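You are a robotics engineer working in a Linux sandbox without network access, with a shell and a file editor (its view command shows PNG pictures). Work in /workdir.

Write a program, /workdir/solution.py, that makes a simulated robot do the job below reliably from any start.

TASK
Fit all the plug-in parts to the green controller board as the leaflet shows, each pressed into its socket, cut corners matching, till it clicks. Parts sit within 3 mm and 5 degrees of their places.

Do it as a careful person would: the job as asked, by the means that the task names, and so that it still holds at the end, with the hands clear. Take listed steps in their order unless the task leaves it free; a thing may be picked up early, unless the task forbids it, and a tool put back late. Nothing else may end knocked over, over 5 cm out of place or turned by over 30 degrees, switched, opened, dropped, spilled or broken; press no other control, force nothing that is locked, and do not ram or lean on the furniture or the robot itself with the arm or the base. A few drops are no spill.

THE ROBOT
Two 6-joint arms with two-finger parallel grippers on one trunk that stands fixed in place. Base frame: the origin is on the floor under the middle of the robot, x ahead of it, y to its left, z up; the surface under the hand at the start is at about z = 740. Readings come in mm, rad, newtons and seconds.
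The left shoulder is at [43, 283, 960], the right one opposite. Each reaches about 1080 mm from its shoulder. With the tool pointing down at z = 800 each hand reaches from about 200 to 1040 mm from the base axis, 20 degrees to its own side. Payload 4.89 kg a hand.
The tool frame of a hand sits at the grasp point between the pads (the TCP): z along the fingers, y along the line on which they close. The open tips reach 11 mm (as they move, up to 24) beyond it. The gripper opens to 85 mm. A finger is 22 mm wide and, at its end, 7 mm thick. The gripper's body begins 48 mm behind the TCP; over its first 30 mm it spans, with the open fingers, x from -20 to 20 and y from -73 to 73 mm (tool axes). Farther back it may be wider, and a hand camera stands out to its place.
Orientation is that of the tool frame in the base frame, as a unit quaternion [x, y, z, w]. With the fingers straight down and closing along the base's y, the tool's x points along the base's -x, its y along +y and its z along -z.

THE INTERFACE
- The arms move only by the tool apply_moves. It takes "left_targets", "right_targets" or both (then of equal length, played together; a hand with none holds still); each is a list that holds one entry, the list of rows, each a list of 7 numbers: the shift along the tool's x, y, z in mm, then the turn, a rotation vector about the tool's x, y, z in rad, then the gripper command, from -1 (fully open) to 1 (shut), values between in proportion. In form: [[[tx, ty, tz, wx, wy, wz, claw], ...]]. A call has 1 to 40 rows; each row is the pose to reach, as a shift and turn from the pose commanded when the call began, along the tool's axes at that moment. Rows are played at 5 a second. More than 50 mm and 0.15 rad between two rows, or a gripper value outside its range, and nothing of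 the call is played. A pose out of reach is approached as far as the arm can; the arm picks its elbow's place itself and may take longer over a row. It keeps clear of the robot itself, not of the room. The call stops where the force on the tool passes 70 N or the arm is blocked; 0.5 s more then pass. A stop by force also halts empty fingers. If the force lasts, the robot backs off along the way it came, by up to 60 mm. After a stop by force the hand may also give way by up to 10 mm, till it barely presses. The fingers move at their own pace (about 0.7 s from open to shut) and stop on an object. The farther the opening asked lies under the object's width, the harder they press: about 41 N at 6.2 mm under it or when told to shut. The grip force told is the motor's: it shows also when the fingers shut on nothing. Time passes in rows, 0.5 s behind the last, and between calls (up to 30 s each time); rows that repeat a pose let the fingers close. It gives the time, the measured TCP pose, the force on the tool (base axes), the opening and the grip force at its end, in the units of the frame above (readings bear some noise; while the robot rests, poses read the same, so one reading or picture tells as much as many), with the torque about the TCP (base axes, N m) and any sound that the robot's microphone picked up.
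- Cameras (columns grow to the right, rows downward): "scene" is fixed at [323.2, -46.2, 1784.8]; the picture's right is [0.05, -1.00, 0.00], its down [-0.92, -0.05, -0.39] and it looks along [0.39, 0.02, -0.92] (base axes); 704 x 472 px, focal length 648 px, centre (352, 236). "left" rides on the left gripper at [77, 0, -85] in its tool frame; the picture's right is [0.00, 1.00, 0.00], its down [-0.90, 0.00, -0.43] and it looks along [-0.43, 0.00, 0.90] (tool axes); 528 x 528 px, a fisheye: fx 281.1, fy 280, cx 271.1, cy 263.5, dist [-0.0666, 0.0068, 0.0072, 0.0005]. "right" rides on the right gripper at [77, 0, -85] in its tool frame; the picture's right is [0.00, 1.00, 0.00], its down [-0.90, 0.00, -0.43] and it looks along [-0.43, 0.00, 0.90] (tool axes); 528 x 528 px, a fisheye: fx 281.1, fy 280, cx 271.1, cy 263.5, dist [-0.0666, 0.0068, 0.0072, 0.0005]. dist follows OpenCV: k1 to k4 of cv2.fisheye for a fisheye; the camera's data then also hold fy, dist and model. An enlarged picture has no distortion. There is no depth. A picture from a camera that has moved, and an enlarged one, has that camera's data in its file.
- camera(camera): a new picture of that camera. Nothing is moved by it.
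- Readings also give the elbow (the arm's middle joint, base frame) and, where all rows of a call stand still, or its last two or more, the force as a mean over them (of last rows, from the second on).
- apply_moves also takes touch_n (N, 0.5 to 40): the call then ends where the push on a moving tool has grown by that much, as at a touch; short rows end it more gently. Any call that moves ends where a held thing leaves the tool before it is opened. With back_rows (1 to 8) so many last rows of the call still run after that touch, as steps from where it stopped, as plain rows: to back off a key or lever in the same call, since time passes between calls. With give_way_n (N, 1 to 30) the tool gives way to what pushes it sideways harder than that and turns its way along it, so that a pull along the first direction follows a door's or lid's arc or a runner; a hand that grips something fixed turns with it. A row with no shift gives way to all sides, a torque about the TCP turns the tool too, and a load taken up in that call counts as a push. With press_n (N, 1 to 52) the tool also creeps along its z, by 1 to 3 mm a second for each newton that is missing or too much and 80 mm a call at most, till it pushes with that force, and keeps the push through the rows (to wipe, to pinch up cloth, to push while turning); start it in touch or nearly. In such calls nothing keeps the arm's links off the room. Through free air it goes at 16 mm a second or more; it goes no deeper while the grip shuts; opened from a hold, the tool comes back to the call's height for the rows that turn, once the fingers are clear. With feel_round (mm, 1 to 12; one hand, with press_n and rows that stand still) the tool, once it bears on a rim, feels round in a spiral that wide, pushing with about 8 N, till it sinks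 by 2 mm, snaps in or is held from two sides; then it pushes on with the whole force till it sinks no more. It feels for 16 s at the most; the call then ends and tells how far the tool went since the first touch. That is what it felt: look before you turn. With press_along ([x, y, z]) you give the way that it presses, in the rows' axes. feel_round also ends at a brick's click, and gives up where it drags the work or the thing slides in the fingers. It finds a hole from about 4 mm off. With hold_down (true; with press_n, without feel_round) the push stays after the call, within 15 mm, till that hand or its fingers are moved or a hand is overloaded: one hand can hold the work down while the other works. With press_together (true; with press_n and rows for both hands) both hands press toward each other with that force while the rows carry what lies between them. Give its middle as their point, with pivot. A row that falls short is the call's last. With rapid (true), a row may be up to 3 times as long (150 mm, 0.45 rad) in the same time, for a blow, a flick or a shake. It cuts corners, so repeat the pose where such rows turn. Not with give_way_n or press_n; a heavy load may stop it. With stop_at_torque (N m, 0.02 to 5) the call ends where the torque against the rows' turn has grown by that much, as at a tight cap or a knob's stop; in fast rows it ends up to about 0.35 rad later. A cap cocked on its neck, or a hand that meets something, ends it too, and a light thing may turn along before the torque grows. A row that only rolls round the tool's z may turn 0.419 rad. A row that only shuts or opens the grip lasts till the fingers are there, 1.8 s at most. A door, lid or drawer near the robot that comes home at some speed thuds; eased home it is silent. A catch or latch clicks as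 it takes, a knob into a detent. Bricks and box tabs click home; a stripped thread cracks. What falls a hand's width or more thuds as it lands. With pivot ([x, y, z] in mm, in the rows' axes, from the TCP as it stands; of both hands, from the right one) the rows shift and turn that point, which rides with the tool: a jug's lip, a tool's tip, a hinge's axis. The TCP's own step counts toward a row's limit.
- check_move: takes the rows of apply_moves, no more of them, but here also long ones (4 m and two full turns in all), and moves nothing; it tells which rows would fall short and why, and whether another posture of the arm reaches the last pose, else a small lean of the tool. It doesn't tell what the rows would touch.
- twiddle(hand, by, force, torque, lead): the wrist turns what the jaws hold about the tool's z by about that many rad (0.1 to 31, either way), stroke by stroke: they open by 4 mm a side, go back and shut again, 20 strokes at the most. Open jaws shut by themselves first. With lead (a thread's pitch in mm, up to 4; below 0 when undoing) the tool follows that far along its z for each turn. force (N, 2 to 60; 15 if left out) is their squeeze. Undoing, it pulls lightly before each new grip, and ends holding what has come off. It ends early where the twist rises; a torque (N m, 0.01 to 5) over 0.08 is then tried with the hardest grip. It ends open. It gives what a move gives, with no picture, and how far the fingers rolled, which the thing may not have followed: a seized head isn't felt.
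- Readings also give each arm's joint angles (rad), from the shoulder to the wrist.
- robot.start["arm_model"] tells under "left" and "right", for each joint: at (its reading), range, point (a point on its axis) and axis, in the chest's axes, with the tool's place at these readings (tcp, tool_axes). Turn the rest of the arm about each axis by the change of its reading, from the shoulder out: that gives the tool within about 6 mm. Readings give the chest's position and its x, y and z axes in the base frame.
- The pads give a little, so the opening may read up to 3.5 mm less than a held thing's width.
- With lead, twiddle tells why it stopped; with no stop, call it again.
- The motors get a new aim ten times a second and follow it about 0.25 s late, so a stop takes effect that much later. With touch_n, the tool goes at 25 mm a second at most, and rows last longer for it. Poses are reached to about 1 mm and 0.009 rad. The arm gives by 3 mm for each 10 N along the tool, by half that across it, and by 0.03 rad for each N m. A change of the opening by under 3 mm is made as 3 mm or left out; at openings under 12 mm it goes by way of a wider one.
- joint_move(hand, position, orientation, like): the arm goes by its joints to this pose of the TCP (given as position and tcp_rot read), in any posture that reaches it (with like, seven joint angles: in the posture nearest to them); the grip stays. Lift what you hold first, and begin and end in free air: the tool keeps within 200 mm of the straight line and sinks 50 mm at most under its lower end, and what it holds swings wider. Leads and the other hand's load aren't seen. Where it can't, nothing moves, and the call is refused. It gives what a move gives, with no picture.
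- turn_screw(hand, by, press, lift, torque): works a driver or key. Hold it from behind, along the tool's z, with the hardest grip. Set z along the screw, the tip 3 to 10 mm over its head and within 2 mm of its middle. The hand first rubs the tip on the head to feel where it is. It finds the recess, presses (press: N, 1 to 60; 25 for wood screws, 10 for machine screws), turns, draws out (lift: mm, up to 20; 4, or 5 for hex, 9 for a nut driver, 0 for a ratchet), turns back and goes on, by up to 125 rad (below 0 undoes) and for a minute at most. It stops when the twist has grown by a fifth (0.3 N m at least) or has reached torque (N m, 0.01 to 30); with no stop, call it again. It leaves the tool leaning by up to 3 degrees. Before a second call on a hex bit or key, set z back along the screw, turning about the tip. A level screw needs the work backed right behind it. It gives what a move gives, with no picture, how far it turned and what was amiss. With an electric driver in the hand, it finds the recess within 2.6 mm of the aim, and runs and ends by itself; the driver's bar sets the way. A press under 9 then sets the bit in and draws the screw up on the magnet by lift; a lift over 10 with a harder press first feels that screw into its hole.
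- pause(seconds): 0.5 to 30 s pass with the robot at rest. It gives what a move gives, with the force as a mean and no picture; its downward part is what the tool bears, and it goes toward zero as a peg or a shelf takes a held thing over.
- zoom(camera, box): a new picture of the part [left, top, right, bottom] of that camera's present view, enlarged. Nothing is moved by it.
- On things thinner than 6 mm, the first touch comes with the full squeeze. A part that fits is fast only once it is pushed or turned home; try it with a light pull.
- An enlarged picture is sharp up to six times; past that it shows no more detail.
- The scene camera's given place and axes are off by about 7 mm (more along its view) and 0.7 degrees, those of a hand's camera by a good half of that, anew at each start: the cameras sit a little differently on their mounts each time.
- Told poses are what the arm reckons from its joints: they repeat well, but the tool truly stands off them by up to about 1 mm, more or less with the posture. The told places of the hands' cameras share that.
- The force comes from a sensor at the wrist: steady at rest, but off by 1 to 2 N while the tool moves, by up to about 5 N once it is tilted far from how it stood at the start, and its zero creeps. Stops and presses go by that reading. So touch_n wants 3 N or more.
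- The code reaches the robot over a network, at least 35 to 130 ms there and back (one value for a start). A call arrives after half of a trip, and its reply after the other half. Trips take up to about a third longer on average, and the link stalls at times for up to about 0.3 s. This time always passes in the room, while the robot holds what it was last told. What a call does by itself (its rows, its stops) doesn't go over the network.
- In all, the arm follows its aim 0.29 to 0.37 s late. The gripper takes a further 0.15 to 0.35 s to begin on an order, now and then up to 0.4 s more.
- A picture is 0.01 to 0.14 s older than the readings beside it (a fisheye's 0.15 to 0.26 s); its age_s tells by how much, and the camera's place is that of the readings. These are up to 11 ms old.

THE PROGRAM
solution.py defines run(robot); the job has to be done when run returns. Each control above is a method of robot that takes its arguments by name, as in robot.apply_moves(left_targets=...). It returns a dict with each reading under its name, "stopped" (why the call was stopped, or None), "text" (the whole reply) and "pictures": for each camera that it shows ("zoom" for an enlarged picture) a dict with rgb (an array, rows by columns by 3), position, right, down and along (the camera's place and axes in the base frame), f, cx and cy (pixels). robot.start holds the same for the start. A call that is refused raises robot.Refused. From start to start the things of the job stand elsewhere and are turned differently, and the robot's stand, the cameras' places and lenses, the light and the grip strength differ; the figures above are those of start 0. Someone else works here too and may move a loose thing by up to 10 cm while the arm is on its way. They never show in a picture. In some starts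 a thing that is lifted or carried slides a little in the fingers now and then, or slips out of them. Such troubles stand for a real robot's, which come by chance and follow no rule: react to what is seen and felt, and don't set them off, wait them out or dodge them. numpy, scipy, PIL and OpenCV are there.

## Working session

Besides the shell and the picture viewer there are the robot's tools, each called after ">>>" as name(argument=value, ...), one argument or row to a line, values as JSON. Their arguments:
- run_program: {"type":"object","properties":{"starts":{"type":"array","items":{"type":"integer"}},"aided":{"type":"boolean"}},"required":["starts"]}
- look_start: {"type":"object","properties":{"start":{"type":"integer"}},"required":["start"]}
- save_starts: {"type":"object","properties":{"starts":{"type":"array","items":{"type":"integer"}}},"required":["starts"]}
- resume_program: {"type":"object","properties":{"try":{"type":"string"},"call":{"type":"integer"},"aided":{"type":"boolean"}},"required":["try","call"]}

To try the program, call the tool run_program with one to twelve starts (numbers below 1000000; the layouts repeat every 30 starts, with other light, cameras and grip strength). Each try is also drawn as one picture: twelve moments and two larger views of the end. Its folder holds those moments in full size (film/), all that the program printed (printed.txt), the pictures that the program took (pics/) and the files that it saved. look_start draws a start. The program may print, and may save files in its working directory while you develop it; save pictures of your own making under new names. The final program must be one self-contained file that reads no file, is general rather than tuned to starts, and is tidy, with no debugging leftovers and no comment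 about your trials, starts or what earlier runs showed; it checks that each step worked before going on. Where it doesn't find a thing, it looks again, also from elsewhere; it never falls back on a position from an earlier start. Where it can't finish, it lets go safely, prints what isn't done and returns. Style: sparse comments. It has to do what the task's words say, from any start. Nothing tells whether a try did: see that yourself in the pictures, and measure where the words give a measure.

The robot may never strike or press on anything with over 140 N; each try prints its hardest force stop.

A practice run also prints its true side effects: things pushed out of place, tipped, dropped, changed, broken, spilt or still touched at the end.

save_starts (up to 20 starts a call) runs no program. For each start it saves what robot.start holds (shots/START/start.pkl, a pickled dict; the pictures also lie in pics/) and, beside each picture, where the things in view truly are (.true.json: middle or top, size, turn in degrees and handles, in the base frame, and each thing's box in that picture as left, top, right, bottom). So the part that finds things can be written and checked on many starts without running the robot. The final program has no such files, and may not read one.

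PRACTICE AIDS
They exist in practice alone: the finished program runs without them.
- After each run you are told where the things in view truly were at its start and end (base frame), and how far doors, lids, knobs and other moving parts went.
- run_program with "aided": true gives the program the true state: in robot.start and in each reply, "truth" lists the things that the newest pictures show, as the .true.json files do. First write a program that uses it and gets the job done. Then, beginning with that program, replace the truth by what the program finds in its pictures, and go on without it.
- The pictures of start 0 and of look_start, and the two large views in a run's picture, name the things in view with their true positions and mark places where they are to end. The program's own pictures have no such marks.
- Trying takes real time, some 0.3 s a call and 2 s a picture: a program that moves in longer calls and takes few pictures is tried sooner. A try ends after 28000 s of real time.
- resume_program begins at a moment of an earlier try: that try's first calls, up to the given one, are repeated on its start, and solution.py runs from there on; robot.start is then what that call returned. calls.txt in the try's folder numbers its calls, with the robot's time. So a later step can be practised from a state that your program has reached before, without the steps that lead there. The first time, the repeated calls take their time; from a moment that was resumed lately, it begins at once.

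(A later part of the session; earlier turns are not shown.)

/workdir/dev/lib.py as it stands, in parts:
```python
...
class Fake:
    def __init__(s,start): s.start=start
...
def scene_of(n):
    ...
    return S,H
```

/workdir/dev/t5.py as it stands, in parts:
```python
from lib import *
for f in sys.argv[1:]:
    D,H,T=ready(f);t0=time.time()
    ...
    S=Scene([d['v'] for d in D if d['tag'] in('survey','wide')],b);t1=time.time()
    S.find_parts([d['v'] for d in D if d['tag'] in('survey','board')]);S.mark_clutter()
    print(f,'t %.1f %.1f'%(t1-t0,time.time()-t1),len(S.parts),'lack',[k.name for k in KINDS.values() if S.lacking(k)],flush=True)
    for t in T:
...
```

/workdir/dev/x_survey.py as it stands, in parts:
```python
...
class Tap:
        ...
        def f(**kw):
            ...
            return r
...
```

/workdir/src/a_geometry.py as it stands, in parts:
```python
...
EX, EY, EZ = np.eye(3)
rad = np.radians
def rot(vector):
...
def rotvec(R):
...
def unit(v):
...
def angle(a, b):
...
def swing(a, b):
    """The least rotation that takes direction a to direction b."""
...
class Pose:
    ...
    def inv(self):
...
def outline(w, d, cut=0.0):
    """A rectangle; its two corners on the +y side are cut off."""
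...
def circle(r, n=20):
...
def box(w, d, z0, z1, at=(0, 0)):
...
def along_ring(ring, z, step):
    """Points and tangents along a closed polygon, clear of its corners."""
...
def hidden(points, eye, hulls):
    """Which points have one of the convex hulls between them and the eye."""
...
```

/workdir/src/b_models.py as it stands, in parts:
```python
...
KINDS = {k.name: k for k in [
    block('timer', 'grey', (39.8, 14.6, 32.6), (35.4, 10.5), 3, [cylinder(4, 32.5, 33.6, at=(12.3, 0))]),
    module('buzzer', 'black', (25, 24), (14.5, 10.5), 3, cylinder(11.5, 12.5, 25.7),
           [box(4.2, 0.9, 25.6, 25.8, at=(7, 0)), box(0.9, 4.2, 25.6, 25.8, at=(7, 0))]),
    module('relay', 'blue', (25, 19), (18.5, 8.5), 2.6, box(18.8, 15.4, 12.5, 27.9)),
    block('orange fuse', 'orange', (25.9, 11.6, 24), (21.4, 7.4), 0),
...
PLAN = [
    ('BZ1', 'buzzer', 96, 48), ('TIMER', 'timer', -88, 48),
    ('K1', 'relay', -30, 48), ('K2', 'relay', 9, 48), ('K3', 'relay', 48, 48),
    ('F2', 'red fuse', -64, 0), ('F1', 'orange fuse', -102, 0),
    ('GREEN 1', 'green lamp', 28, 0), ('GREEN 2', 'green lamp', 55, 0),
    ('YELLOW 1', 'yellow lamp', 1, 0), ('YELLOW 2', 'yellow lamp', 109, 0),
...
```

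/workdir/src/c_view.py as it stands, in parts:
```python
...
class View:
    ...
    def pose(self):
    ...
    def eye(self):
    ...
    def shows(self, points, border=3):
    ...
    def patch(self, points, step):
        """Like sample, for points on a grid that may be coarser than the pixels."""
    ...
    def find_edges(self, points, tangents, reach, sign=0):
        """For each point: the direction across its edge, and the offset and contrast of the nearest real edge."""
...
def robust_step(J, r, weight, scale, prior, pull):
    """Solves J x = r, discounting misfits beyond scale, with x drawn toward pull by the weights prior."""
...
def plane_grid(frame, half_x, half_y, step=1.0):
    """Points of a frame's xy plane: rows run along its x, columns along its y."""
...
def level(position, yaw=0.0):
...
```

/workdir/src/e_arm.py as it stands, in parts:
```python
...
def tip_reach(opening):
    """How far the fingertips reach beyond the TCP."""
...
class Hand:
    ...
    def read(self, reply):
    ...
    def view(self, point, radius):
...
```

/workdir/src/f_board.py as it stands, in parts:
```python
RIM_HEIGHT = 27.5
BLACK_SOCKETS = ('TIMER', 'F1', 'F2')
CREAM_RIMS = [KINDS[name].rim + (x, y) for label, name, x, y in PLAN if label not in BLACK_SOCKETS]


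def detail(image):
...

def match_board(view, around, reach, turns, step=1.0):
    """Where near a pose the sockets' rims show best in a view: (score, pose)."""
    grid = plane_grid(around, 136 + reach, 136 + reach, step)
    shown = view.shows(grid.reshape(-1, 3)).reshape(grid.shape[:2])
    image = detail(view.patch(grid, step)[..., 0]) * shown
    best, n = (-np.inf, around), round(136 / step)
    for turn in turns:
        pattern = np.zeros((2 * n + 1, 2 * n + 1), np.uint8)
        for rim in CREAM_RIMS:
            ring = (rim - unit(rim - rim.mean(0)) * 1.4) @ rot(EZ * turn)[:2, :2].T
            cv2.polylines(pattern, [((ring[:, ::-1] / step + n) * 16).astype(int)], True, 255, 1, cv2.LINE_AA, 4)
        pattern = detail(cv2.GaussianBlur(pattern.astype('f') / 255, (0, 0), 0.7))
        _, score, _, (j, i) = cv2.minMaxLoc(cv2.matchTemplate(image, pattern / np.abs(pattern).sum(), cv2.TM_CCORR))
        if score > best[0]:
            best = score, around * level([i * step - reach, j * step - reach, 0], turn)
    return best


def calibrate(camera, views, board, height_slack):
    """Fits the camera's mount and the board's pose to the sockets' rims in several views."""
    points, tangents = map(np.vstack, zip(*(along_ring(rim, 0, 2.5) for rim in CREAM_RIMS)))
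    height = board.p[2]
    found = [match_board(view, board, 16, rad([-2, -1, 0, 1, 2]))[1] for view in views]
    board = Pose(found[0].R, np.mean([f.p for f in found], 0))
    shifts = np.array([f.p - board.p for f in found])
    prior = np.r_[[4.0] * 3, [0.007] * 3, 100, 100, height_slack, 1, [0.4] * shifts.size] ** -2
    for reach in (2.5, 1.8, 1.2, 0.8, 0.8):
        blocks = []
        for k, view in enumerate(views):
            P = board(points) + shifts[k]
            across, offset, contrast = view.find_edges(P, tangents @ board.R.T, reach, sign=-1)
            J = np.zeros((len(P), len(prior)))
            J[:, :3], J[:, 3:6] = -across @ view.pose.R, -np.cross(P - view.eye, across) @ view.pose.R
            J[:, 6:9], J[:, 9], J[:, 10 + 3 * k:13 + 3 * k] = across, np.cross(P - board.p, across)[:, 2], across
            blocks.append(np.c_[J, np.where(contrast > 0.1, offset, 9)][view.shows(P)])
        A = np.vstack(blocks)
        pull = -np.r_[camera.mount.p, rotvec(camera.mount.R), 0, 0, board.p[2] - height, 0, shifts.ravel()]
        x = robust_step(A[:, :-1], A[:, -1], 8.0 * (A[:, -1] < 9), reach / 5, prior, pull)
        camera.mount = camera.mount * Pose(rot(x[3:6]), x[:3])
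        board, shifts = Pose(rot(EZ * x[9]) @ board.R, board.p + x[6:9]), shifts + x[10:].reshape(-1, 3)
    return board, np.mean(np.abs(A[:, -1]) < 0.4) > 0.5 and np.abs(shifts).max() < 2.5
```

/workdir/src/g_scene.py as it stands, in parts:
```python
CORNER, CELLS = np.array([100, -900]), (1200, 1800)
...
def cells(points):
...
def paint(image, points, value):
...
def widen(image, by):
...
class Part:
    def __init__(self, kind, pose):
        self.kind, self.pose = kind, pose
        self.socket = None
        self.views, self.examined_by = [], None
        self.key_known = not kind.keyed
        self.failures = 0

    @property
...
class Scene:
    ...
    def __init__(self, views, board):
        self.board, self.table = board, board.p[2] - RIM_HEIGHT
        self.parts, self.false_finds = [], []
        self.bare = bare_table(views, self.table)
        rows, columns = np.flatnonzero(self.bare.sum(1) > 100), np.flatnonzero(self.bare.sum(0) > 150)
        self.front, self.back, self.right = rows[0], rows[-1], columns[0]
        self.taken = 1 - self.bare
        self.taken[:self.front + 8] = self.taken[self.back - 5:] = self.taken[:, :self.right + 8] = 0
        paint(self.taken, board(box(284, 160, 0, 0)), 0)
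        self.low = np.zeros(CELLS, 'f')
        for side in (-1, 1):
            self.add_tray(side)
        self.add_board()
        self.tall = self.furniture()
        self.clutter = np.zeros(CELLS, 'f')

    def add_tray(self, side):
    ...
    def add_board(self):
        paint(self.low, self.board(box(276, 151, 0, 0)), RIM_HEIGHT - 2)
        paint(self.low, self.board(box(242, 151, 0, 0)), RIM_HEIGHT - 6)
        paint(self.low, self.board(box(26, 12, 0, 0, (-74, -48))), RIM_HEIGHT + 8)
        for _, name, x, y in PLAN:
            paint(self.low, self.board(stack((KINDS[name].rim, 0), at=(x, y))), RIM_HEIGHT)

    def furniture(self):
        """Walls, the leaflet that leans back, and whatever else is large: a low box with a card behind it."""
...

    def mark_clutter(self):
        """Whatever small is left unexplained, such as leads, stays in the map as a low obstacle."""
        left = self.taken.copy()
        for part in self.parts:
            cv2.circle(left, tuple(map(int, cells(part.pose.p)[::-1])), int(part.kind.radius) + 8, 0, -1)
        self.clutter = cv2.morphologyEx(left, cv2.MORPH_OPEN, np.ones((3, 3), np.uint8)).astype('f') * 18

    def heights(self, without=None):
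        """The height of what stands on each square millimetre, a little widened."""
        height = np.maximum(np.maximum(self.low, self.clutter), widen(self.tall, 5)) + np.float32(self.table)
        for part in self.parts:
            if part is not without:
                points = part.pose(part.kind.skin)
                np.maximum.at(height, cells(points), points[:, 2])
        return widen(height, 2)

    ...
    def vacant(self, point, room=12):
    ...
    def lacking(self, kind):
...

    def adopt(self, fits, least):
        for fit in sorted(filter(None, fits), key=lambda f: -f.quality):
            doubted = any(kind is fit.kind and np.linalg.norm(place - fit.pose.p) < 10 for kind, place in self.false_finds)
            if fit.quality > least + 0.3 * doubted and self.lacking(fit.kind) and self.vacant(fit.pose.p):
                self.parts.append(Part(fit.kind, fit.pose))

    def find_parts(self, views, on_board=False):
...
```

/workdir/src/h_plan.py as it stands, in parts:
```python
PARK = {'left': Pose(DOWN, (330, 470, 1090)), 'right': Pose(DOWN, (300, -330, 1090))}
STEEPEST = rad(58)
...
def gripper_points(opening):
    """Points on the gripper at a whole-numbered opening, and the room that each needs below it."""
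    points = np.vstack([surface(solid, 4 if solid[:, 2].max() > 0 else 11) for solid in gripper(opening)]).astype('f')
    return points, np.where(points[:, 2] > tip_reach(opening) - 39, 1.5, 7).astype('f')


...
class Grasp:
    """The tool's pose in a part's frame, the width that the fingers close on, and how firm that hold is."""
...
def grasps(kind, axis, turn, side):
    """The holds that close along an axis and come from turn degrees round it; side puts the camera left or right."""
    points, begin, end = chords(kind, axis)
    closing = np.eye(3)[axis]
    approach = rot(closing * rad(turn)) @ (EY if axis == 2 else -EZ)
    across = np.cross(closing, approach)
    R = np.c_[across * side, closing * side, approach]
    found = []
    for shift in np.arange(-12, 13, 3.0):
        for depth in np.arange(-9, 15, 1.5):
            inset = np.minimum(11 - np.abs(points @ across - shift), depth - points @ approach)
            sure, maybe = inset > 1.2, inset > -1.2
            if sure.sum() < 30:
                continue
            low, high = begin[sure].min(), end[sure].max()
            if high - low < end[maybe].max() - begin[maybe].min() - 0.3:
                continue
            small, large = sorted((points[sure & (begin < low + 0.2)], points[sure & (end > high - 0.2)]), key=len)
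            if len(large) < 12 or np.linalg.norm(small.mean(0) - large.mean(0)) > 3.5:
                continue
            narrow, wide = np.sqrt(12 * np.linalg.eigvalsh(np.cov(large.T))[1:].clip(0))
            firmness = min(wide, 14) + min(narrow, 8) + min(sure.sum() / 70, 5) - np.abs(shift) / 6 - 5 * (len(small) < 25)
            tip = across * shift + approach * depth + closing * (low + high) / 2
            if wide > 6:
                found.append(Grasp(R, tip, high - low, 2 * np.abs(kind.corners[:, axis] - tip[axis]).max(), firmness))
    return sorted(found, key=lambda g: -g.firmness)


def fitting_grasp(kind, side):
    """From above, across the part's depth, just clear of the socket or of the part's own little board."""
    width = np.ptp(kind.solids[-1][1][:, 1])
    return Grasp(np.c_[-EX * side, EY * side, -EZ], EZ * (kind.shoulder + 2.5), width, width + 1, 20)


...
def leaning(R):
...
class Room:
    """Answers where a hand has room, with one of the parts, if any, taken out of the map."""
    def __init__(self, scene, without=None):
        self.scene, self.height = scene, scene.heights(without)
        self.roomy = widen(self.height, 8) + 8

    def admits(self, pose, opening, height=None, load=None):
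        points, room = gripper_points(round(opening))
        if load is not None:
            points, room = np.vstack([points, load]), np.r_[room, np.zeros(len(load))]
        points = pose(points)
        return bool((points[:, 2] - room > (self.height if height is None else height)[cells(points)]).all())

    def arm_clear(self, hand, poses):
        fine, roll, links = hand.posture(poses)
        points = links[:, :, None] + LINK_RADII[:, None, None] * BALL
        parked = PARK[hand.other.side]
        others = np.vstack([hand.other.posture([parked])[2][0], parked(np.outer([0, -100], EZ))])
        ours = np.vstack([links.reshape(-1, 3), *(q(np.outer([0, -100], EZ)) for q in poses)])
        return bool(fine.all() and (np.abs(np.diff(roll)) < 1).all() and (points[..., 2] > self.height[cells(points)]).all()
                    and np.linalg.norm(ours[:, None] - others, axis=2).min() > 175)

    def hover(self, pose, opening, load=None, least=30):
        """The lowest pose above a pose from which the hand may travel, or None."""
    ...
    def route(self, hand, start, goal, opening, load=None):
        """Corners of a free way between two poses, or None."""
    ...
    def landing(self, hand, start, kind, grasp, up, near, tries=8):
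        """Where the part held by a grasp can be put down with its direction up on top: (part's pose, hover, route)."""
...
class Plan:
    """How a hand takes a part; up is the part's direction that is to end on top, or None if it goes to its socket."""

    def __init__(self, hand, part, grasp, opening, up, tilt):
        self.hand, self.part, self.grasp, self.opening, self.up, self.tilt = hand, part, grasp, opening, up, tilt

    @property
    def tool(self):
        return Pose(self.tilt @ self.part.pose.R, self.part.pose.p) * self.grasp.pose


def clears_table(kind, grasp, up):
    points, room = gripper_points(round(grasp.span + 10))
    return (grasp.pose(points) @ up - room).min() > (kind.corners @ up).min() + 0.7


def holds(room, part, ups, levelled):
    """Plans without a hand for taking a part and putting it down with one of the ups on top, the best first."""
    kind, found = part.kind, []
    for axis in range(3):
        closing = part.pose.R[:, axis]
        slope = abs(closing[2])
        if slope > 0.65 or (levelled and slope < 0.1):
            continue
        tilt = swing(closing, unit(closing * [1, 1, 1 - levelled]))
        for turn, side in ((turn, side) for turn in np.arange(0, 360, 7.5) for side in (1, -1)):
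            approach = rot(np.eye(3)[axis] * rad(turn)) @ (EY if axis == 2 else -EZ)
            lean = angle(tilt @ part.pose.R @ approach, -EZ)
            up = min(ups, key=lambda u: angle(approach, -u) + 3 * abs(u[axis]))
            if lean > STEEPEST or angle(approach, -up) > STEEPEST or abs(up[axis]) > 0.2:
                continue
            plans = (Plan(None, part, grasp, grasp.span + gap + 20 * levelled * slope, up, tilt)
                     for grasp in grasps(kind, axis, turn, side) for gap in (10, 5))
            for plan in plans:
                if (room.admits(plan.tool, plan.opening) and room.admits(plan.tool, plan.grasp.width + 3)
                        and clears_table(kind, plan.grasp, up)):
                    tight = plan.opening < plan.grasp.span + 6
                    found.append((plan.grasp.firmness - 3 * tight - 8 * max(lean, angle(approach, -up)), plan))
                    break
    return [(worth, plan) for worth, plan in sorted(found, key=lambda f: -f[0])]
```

```bash
cd /workdir; python3 - <<'EOF'
import re
p='src/f_board.py';s=open(p).read()
s=s[:s.index('def match_board')].replace('''CREAM_RIMS = [KINDS[name].rim + (x, y) for label, name, x, y in PLAN if label not in BLACK_SOCKETS]
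''','''RAILS = [outline(14, 150) + (x, -2) for x in (-130, 130)]


def cream_rims(filled=()):
    return [KINDS[name].rim + (x, y) for label, name, x, y in PLAN if label not in (*BLACK_SOCKETS, *filled)]
''')+'''def match_board(view, around, reach, turns, step=1.0, filled=()):
    """Where near a pose the board's rails and empty sockets show best in a view: (score, pose)."""
    grid = plane_grid(around, 160 + reach, 160 + reach, step)
    shown = view.shows(grid.reshape(-1, 3)).reshape(grid.shape[:2])
    image = detail(view.patch(grid, step)[..., 0]) * shown
    best, n = (-np.inf, around), round(160 / step)
    for turn in turns:
        def corners(ring):
            return [(((ring @ rot(EZ * turn)[:2, :2].T)[:, ::-1] / step + n) * 16).astype(int)]

        pattern = np.zeros((2 * n + 1, 2 * n + 1), np.uint8)
        for rim in cream_rims(filled):
            cv2.polylines(pattern, corners(rim - unit(rim - rim.mean(0)) * 1.4), True, 255, 1, cv2.LINE_AA, 4)
        for rail in RAILS:
            cv2.fillPoly(pattern, corners(rail), 90, cv2.LINE_AA, 4)
        pattern = detail(cv2.GaussianBlur(pattern.astype('f') / 255, (0, 0), 0.7))
        _, score, _, (j, i) = cv2.minMaxLoc(cv2.matchTemplate(image, pattern / np.abs(pattern).sum(), cv2.TM_CCORR))
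        if score > best[0]:
            best = score, around * level([i * step - reach, j * step - reach, 0], turn)
    return best


def track_board(view, board, filled, screens=(), turn_slack=0.004):
    """Moves the board's pose onto its bright outlines in a view; also tells what share of them is matched."""
    rings = [along_ring(rail, -5.5, 4) for rail in RAILS] + [along_ring(rim, 0, 1.5) for rim in cream_rims(filled)]
    points, tangents = map(np.vstack, zip(*rings))
    seen = view.shows(board(points), 12) & ~hidden(board(points), view.eye, screens)
    if seen.sum() < 15:
        return board, 0.0
    start = board
    for reach in (3, 2, 1.2, 0.8):
        P = board(points[seen])
        across, offset, contrast = view.find_edges(P, tangents[seen] @ board.R.T, reach, sign=-1)
        middle = P.mean(0)
        J = np.c_[across[:, :2], np.cross(P - middle, across)[:, 2]]
        pull = np.r_[(start(board.inv()(middle)) - middle)[:2], rotvec(start.R @ board.R.T)[2]]
        x = robust_step(J, offset, 1.0 * (contrast > 0.06), reach / 4, np.array([1.5, 1.5, turn_slack]) ** -2, pull)
        board = level(middle + [x[0], x[1], 0], x[2]) * level(-middle) * board
    return board, np.mean((np.abs(offset - J @ x) < 0.5) & (contrast > 0.06))


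'''+s[s.index('def calibrate'):].replace('CREAM_RIMS','cream_rims()')
open(p,'w').write(s)

p='src/g_scene.py';s=open(p).read()
s=s.replace('''        paint(self.low, self.board(box(276, 151, 0, 0)), RIM_HEIGHT - 2)
        paint(self.low, self.board(box(242, 151, 0, 0)), RIM_HEIGHT - 6)
''','''        paint(self.low, self.board(box(275, 151, 0, 0, (0, -2))), RIM_HEIGHT - 3.5)
        paint(self.low, self.board(box(242, 151, 0, 0, (0, -2))), RIM_HEIGHT - 6)
''')
s=s.replace("paint(self.taken, board(box(284, 160, 0, 0)), 0)","paint(self.taken, board(box(284, 162, 0, 0, (0, -2))), 0)")
s=s.replace('''        self.tall = self.furniture()
        self.clutter = np.zeros(CELLS, 'f')
''','''        self.tall = self.furniture()
''')
a=s.index('    def mark_clutter');b=s.index('    def heights')
s=s[:a]+s[b:]
s=s.replace('''        """The height of what stands on each square millimetre, a little widened."""
        height = np.maximum(np.maximum(self.low, self.clutter), widen(self.tall, 5)) + np.float32(self.table)
''','''        """The height of what stands on each square millimetre; leads and other small things count as low obstacles."""
        clutter = cv2.morphologyEx(self.taken, cv2.MORPH_OPEN, np.ones((3, 3), np.uint8)) * np.float32(18)
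        height = np.maximum(np.maximum(self.low, clutter), widen(self.tall, 5)) + np.float32(self.table)
''')
s=s.replace('''            if fit.quality > least + 0.3 * doubted and self.lacking(fit.kind) and self.vacant(fit.pose.p):
                self.parts.append(Part(fit.kind, fit.pose))
''','''            if fit.quality > least + 0.3 * doubted and self.lacking(fit.kind) and self.vacant(fit.pose.p) and not self.buried(fit):
                self.parts.append(Part(fit.kind, fit.pose))
                cv2.circle(self.taken, tuple(map(int, cells(fit.pose.p)[::-1])), int(fit.kind.radius) + 8, 0, -1)
''')
s=s.replace('''    def adopt(self''','''    def buried(self, fit):
        points = fit.pose(fit.kind.skin)
        return np.mean(points[:, 2] < self.table + self.low[cells(points)] - 4) > 0.2

    def adopt(self''')
s=s.replace('''        self.views, self.examined_by = [], None
        self.key_known = not kind.keyed
        self.failures = 0
''','''        self.examined = False
''')
open(p,'w').write(s)

p='src/h_plan.py';s=open(p).read()
a=s.index('    found = []\n    for shift in');b=s.index('def fitting_grasp')
s=s[:a]+'''    found = []
    for shift in np.arange(-12, 13, 2.0):
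        for depth in np.arange(-9, 15, 0.75):
            inset = np.minimum(11 - np.abs(points @ across - shift), depth - points @ approach)
            sure, maybe = inset > 0.8, inset > -1.2
            if sure.sum() < 30:
                continue
            low, high = begin[sure].min(), end[sure].max()
            if high - low < end[maybe].max() - begin[maybe].min() - 0.3:
                continue
            small, large = sorted((points[sure & (begin < low + 0.2)], points[sure & (end > high - 0.2)]), key=len)
            if len(large) < 10 or np.linalg.norm(small.mean(0) - large.mean(0)) > 3.5:
                continue
            narrow, wide = np.sqrt(12 * np.linalg.eigvalsh(np.cov(large.T))[1:].clip(0))
            firmness = min(wide, 14) + min(narrow, 8) + min(sure.sum() / 70, 5) - np.abs(shift) / 6 - 5 * (len(small) < 25)
            tip = across * shift + approach * depth + closing * (low + high) / 2
            if wide > 4.5:
                found.append(Grasp(R, tip, high - low, 2 * np.abs(kind.corners[:, axis] - tip[axis]).max(), firmness))
    return sorted(found, key=lambda g: -g.firmness)


'''+s[b:]
s=s.replace("EZ * (kind.shoulder + 2.5), width, width + 1, 20)","EZ * max(kind.shoulder + 2.5, kind.foot[2] + 11), width, width + 1, 20)")
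s=s.replace("np.where(points[:, 2] > tip_reach(opening) - 39, 1.5, 7)","np.where(points[:, 2] > tip_reach(opening) - 39, 1.2, 6)")
s=s.replace("self.roomy = widen(self.height, 8) + 8","self.roomy = np.maximum(widen(self.height, 8) + 8, np.float32(scene.table + 38))")
s=s.replace('''    def arm_clear(self''','''    def sees(self, eye, point):
        ray = point + np.outer(np.arange(20, 150, 4), unit(eye - point))
        return bool((ray[:, 2] > self.height[cells(ray)]).all())

    def arm_clear(self''')
a=s.index('def clears_table')
s=s[:a]+'''def clears_table(kind, grasp, up):
    points, room = gripper_points(round(grasp.span + 10))
    return (points @ (up @ grasp.pose.R) - room).min() + grasp.pose.p @ up > (kind.corners @ up).min() + 0.3


def holds(room, part, ups, levelled):
    """Plans, the best first, for taking a part so that it can be put down with one of the ups on top."""
    kind, found = part.kind, []
    for axis in range(3):
        closing = part.pose.R[:, axis]
        slope = abs(closing[2])
        if slope > 0.65 or (levelled and slope < 0.1):
            continue
        tilt = swing(closing, unit(closing * [1, 1, 1 - levelled]))
        for turn, side in ((turn, side) for turn in range(0, 360, 5 if len(ups) == 1 else 10) for side in (1, -1)):
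            approach = rot(np.eye(3)[axis] * rad(turn)) @ (EY if axis == 2 else -EZ)
            lean = angle(tilt @ part.pose.R @ approach, -EZ)
            up = min(ups, key=lambda u: angle(approach, -u) + 3 * abs(u[axis]))
            if lean > STEEPEST or angle(approach, -up) > STEEPEST or abs(up[axis]) > 0.25:
                continue
            plans = (Plan(part, grasp, grasp.span + gap + 20 * levelled * slope, up, tilt)
                     for grasp in grasps(kind, axis, turn, side) if clears_table(kind, grasp, up) for gap in (10, 5))
            for plan in plans:
                if room.admits(plan.tool, plan.opening) and room.admits(plan.tool, plan.grasp.width + 3):
                    tight = plan.opening < plan.grasp.span + 6
                    found.append((plan.grasp.firmness - 3 * tight - 8 * max(lean, angle(approach, -up)), plan))
                    break
    return [plan for _, plan in sorted(found, key=lambda f: -f[0])]
'''
s=s.replace('''    def __init__(self, hand, part, grasp, opening, up, tilt):
        self.hand, self.part, self.grasp, self.opening, self.up, self.tilt = hand, part, grasp, opening, up, tilt
''','''    def __init__(self, part, grasp, opening, up=None, tilt=np.eye(3)):
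        self.part, self.grasp, self.opening, self.up, self.tilt = part, grasp, opening, up, tilt
''').replace('"""How a hand takes a part;','"""How a part is taken;')
s=s.replace('''        points = pose(points)
        return bool((points[:, 2] - room > (self.height if height is None else height)[cells(points)]).all())
''','''        height = self.height if height is None else height
        for some in slice(None, None, 16), slice(None):
            placed = pose(points[some])
            if (placed[:, 2] - room[some] < height[cells(placed)]).any():
                return False
        return True
''')
open(p,'w').write(s)
EOF
cd dev; sed -i 's/;S.mark_clutter()//' t5.py; cat > t6.py <<'EOF'
from lib import *
for n in sys.argv[1:]:
    S,H=scene_of(n)
    for label,name,x,y in PLAN:
        P=[p for p in S.parts if p.kind.name==name]
        if not P: continue
        p=P[0];t0=time.time();room=Room(S,p);res=None
        hs=H if p.pose.p[1]>0 else H[::-1]
        for mode,ups,lev in(('stand',[EZ],0),('shift',p.kind.rests[:4],0),('level',p.kind.rests[:4],1)):
            L=holds(room,p,ups,lev);t1=time.time()
            for h in hs:
                for k,pl in enumerate(L):
                    load=pl.grasp.pose.inv()(p.kind.corners);ab=room.hover(pl.tool,pl.opening,load)
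                    if ab is None or not room.arm_clear(h,[pl.tool,ab]) or room.route(h,PARK[h.side],ab,pl.opening) is None: continue
                    ld=room.landing(h,ab,p.kind,pl.grasp,pl.up,(p.pose.p+S.board.p)/2)
                    if ld: res=(mode,h.side,len(L),k,'f %.0f width %.1f gap %.0f'%(pl.grasp.firmness,pl.grasp.width,pl.opening-pl.grasp.span),'lean %d cam%s'%(np.degrees(leaning(pl.tool.R)),'dn' if pl.tool.R[2,0]<0 else 'up'));break
                if res: break
            if res: break
        if n==sys.argv[1] or not res or res[0]!='stand' or res[1]!=hs[0].side or time.time()-t0>8: print(n,'%-16s'%name,p.pose.p.round(),'up',p.pose.R[2].round(1),*(res or ['NONE']),'%.1f %.1f'%(t1-t0,time.time()-t1),flush=True)
        S.parts.remove(p)
EOF
export OMP_NUM_THREADS=1 OPENBLAS_NUM_THREADS=1
(python3 t5.py 012_start0 012_start1 012_start2 012_start4 011_start3 > /tmp/a.txt 2>&1; python3 t6.py 0 1 2 3 4 >> /tmp/a.txt 2>&1) & (python3 t5.py 012_start5 012_start7 012_start8 012_start9 > /tmp/b.txt 2>&1;python3 t6.py 5 7 8 9 >> /tmp/b.txt 2>&1); wait; cat /tmp/a.txt /tmp/b.txt | grep -v " off "
```

```text
012_start0 t 2.0 46.0 18 lack []
012_start1 t 2.0 49.9 18 lack []
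012_start2 t 2.1 50.2 18 lack []
012_start4 t 2.0 64.1 18 lack []
cal bad 011_start3 right
011_start3 t 2.3 56.5 18 lack []
0 buzzer           [801. 189. 752.] up [-0. -0.  1.] stand left 51 0 f 20 width 25.0 gap 10 lean 0 camdn 4.8 0.2
0 timer            [ 713. -333.  752.] up [ 0.   1.  -0.3] shift right 39 0 f 27 width 39.8 gap 10 lean 5 camup 2.8 0.1
0 relay            [485. 152. 749.] up [-0.   1.  -0.1] stand left 5 0 f 21 width 18.8 gap 10 lean 56 camup 0.5 0.2
0 relay            [ 725. -433.  749.] up [-0.   1.  -0.1] stand right 5 0 f 21 width 18.8 gap 10 lean 55 camup 0.1 0.7
0 relay            [803. 234. 748.] up [ 0.   1.  -0.1] stand left 3 0 f 18 width 18.8 gap 10 lean 52 camup 0.1 0.1
0 red fuse         [503. -92. 746.] up [-0.  1. -0.] stand right 6 0 f 24 width 25.9 gap 10 lean 35 camdn 0.7 0.1
0 orange fuse      [794. 128. 746.] up [-0.  1. -0.] stand left 6 0 f 23 width 25.9 gap 10 lean 35 camdn 0.6 0.1
0 green lamp       [829. 415. 747.] up [ 0.   1.  -0.1] shift left 16 0 f 18 width 17.0 gap 10 lean 25 camdn 2.1 0.2
0 green lamp       [803.  49. 748.] up [-0.   1.  -0.1] shift left 29 0 f 20 width 17.0 gap 10 lean 6 camdn 0.3 0.1
0 yellow lamp      [665. 264. 754.] up [-0.   1.  -0.1] shift left 39 0 f 13 width 31.4 gap 10 lean 10 camup 2.1 0.1
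0 yellow lamp      [ 929. -189.  747.] up [ 0.   1.  -0.1] shift right 9 7 f 8 width 31.4 gap 5 lean 40 camup 0.4 0.1
0 red lamp         [ 576. -199.  747.] up [-0.   1.  -0.1] stand right 3 0 f 4 width 17.0 gap 10 lean 48 camup 0.3 0.1
0 red lamp         [633. 384. 748.] up [-0.   1.  -0.1] stand left 3 0 f 7 width 17.0 gap 10 lean 53 camup 0.1 0.1
0 grey terminal    [ 500. -226.  747.] up [0. 1. 0.] shift right 41 0 f 27 width 30.4 gap 10 lean 0 camdn 2.6 0.1
0 orange terminal  [533. 322. 748.] up [ 0.  1. -0.] shift left 40 0 f 27 width 15.2 gap 10 lean 0 camup 2.2 0.1
0 coding block     [ 682. -266.  754.] up [-0.  1. -0.] stand right 7 0 f 23 width 14.9 gap 10 lean 45 camdn 0.5 0.1
0 green terminal   [827. 351. 747.] up [ 0.  1. -0.] stand left 8 0 f 25 width 22.8 gap 10 lean 45 camup 0.6 0.2
0 green terminal   [780. -97. 748.] up [0. 1. 0.] stand right 6 0 f 24 width 22.8 gap 10 lean 34 camdn 0.2 0.1
1 red fuse         [ 440. -401.  746.] up [-0.  1. -0.] shift right 40 0 f 27 width 24.0 gap 10 lean 0 camdn 1.8 0.1
1 yellow lamp      [ 696. -220.  747.] up [-0.   1.  -0.1] shift right 19 0 f 19 width 17.0 gap 10 lean 6 camdn 0.4 0.1
1 coding block     [ 528. -480.  746.] up [-0.  1. -0.] shift right 40 1 f 27 width 14.9 gap 10 lean 0 camdn 1.6 0.1
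1 green terminal   [ 601. -486.  747.] up [-0.  1. -0.] shift right 42 0 f 27 width 22.8 gap 10 lean 0 camup 1.9 0.1
2 relay            [800. 421. 748.] up [-0.   1.  -0.1] shift left 15 0 f 20 width 25.0 gap 10 lean 3 camdn 2.1 0.1
2 relay            [ 487. -242.  749.] up [ 0.   1.  -0.1] shift right 42 0 f 27 width 27.9 gap 10 lean 5 camup 0.2 0.1
2 relay            [774. -80. 751.] up [ 0.   1.  -0.1] shift right 29 0 f 27 width 27.9 gap 10 lean 8 camup 0.4 0.1
2 red fuse         [ 856. -271.  745.] up [-0.  1. -0.] shift right 39 0 f 26 width 24.0 gap 10 lean 0 camdn 0.4 0.1
2 green lamp       [858. 347. 747.] up [-0.   1.  -0.1] shift left 11 0 f 14 width 31.4 gap 10 lean 3 camdn 0.4 0.1
2 green lamp       [ 775. -261.  745.] up [ 1.   0.  -0.1] shift right 36 0 f 13 width 14.6 gap 5 lean 3 camup 1.8 0.1
2 yellow lamp      [775. 312. 746.] up [ 1.  -0.  -0.1] shift left 14 0 f 17 width 16.0 gap 10 lean 3 camup 1.6 0.1
2 red lamp         [ 628. -160.  750.] up [-0.1  0.8 -0.6] shift right 13 0 f 18 width 17.0 gap 10 lean 28 camup 1.2 0.1
3 timer            [ 796. -113.  746.] up [0. 1. 0.] shift right 25 0 f 27 width 39.8 gap 10 lean 0 camdn 0.8 0.1
3 relay            [798. -31. 747.] up [-0.   1.  -0.1] shift right 22 0 f 27 width 27.9 gap 10 lean 7 camdn 0.6 0.1
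3 relay            [775.  19. 747.] up [ 0.   1.  -0.1] shift left 29 1 f 27 width 27.9 gap 10 lean 6 camdn 0.4 0.1
3 yellow lamp      [825. 297. 747.] up [-0.   1.  -0.1] shift left 16 0 f 19 width 17.0 gap 10 lean 6 camdn 0.4 0.1
3 yellow lamp      [ 743. -452.  753.] up [ 0.   1.  -0.1] shift right 35 0 f 17 width 17.0 gap 10 lean 3 camup 0.3 0.1
3 red lamp         [846. 215. 748.] up [ 0.   1.  -0.1] shift left 32 0 f 20 width 17.0 gap 10 lean 6 camdn 0.4 0.1
4 timer            [ 662. -325.  753.] up [-0.1  1.  -0.3] shift right 40 0 f 27 width 39.8 gap 10 lean 8 camup 0.7 0.1
4 orange fuse      [631. 349. 745.] up [ 0.  1. -0.] shift left 28 0 f 26 width 24.0 gap 10 lean 0 camup 1.9 0.1
4 green lamp       [776. 205. 746.] up [ 0.   1.  -0.1] shift left 13 0 f 18 width 17.0 gap 10 lean 6 camdn 0.4 0.1
4 red lamp         [406. 285. 747.] up [ 0.   1.  -0.1] shift left 40 0 f 19 width 17.0 gap 10 lean 6 camdn 0.2 0.1
4 orange terminal  [422. 104. 746.] up [0. 1. 0.] stand right 7 0 f 24 width 15.2 gap 10 lean 44 camup 0.1 0.1
4 green terminal   [ 757. -349.  747.] up [ 0.  1. -0.] shift right 35 0 f 27 width 22.8 gap 10 lean 1 camup 0.4 0.1
012_start5 t 2.0 40.5 18 lack []
012_start7 t 1.9 49.7 18 lack []
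012_start8 t 1.9 73.9 18 lack []
012_start9 t 2.1 26.5 18 lack []
5 buzzer           [518. 268. 753.] up [-0.  0.  1.] stand left 86 0 f 20 width 25.0 gap 10 lean 1 camup 3.9 0.1
5 timer            [ 855. -266.  747.] up [ 0.  1. -0.] stand right 7 0 f 25 width 39.8 gap 10 lean 46 camup 1.0 0.2
5 relay            [781. 428. 749.] up [ 0.   1.  -0.1] shift left 16 0 f 27 width 27.9 gap 10 lean 11 camup 2.6 0.1
5 relay            [ 757. -275.  749.] up [ 0.   1.  -0.1] shift right 35 0 f 27 width 27.9 gap 10 lean 6 camup 0.4 0.1
5 relay            [751. 218. 748.] up [ 0.   1.  -0.1] shift left 26 0 f 27 width 27.9 gap 10 lean 6 camdn 0.5 0.1
5 red fuse         [ 413. -172.  745.] up [-0.  1. -0.] shift right 40 0 f 26 width 24.0 gap 10 lean 0 camdn 2.3 0.1
5 orange fuse      [753. 291. 745.] up [-0.  1. -0.] stand left 7 0 f 21 width 25.9 gap 10 lean 36 camdn 0.6 0.1
5 green lamp       [740.  73. 748.] up [ 0.   1.  -0.1] shift left 24 0 f 20 width 17.0 gap 10 lean 6 camdn 2.1 0.2
5 green lamp       [529. 384. 747.] up [-0.   1.  -0.1] stand left 4 0 f 6 width 17.0 gap 10 lean 48 camup 0.1 0.1
5 yellow lamp      [ 423. -318.  747.] up [ 0.   1.  -0.1] stand left 5 0 f 7 width 17.0 gap 10 lean 53 camup 0.3 3.2
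5 yellow lamp      [741. 126. 747.] up [ 0.   1.  -0.1] shift left 24 0 f 19 width 17.0 gap 10 lean 6 camdn 1.5 0.1
5 red lamp         [399.  16. 747.] up [-0.   1.  -0.1] stand left 4 0 f 5 width 17.0 gap 10 lean 43 camdn 0.3 0.1
5 red lamp         [733. -90. 746.] up [-0.   1.  -0.1] shift right 23 0 f 18 width 17.0 gap 10 lean 6 camdn 1.6 0.1
5 grey terminal    [ 586. -378.  747.] up [-0.  1. -0.] stand right 6 0 f 24 width 30.4 gap 10 lean 46 camup 0.6 0.1
5 orange terminal  [512. 184. 747.] up [-0.  1. -0.] stand left 6 0 f 24 width 15.2 gap 10 lean 45 camup 0.6 0.1
5 coding block     [ 757. -387.  746.] up [-0.  1.  0.] shift right 40 0 f 27 width 14.9 gap 10 lean 0 camdn 2.1 0.1
5 green terminal   [657. 175. 750.] up [0.3 1.  0.1] shift left 20 0 f 27 width 24.0 gap 10 lean 8 camup 3.0 0.1
5 green terminal   [ 534. -180.  747.] up [ 0.  1. -0.] stand right 6 0 f 24 width 22.8 gap 10 lean 36 camdn 0.1 0.1
7 timer            [ 848. -204.  747.] up [-0.  1. -0.] shift right 10 0 f 27 width 39.8 gap 10 lean 8 camdn 2.9 0.1
7 relay            [393. 162. 749.] up [ 0.   1.  -0.1] stand right 5 0 f 21 width 18.8 gap 10 lean 55 camup 0.1 0.1
7 green lamp       [ 615. -154.  747.] up [-0.   1.  -0.2] shift right 18 0 f 17 width 17.0 gap 10 lean 4 camup 0.4 0.1
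7 yellow lamp      [725. 199. 749.] up [ 0.4  0.9 -0.3] shift left 20 0 f 8 width 31.4 gap 10 lean 16 camdn 0.6 0.1
7 green terminal   [752. 158. 747.] up [ 0.  1. -0.] shift left 27 0 f 27 width 22.8 gap 10 lean 0 camup 0.8 0.1
7 green terminal   [ 542. -362.  747.] up [0. 1. 0.] shift right 42 0 f 27 width 22.8 gap 10 lean 0 camdn 0.3 0.1
8 timer            [802. -82. 747.] up [0. 1. 0.] shift right 25 0 f 27 width 39.8 gap 10 lean 0 camdn 0.7 0.1
8 green lamp       [791.  80. 747.] up [-0.   1.  -0.1] shift left 27 0 f 19 width 17.0 gap 10 lean 6 camdn 0.3 0.1
8 yellow lamp      [785. 298. 746.] up [ 1.   0.  -0.1] shift left 29 0 f 9 width 31.4 gap 10 lean 5 camdn 1.7 0.1
8 yellow lamp      [ 753. -230.  746.] up [-1.   0.  -0.1] shift right 33 0 f 17 width 16.0 gap 5 lean 4 camdn 2.0 0.1
8 red lamp         [677. 323. 746.] up [-1.  -0.  -0.1] shift left 31 0 f 9 width 31.4 gap 10 lean 6 camdn 1.8 0.1
8 red lamp         [ 739. -424.  745.] up [ 0.   1.  -0.1] NONE 0.5 0.0
8 green terminal   [816. 261. 747.] up [ 0.  1. -0.] shift left 42 0 f 27 width 22.8 gap 10 lean 0 camup 0.4 0.1
8 green terminal   [ 936. -378.  747.] up [-0.  1.  0.] shift right 7 0 f 27 width 22.8 gap 10 lean 10 camdn 0.8 0.1
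9 orange fuse      [696. 106. 746.] up [-0.  1. -0.] shift left 23 0 f 26 width 25.9 gap 10 lean 0 camup 2.0 0.1
9 yellow lamp      [ 687. -126.  747.] up [ 0.   1.  -0.1] shift right 15 0 f 19 width 17.0 gap 10 lean 6 camdn 0.4 0.1
9 red lamp         [415. 260. 747.] up [-0.   1.  -0.1] stand right 6 0 f 6 width 17.0 gap 10 lean 47 camup 0.1 0.2
```

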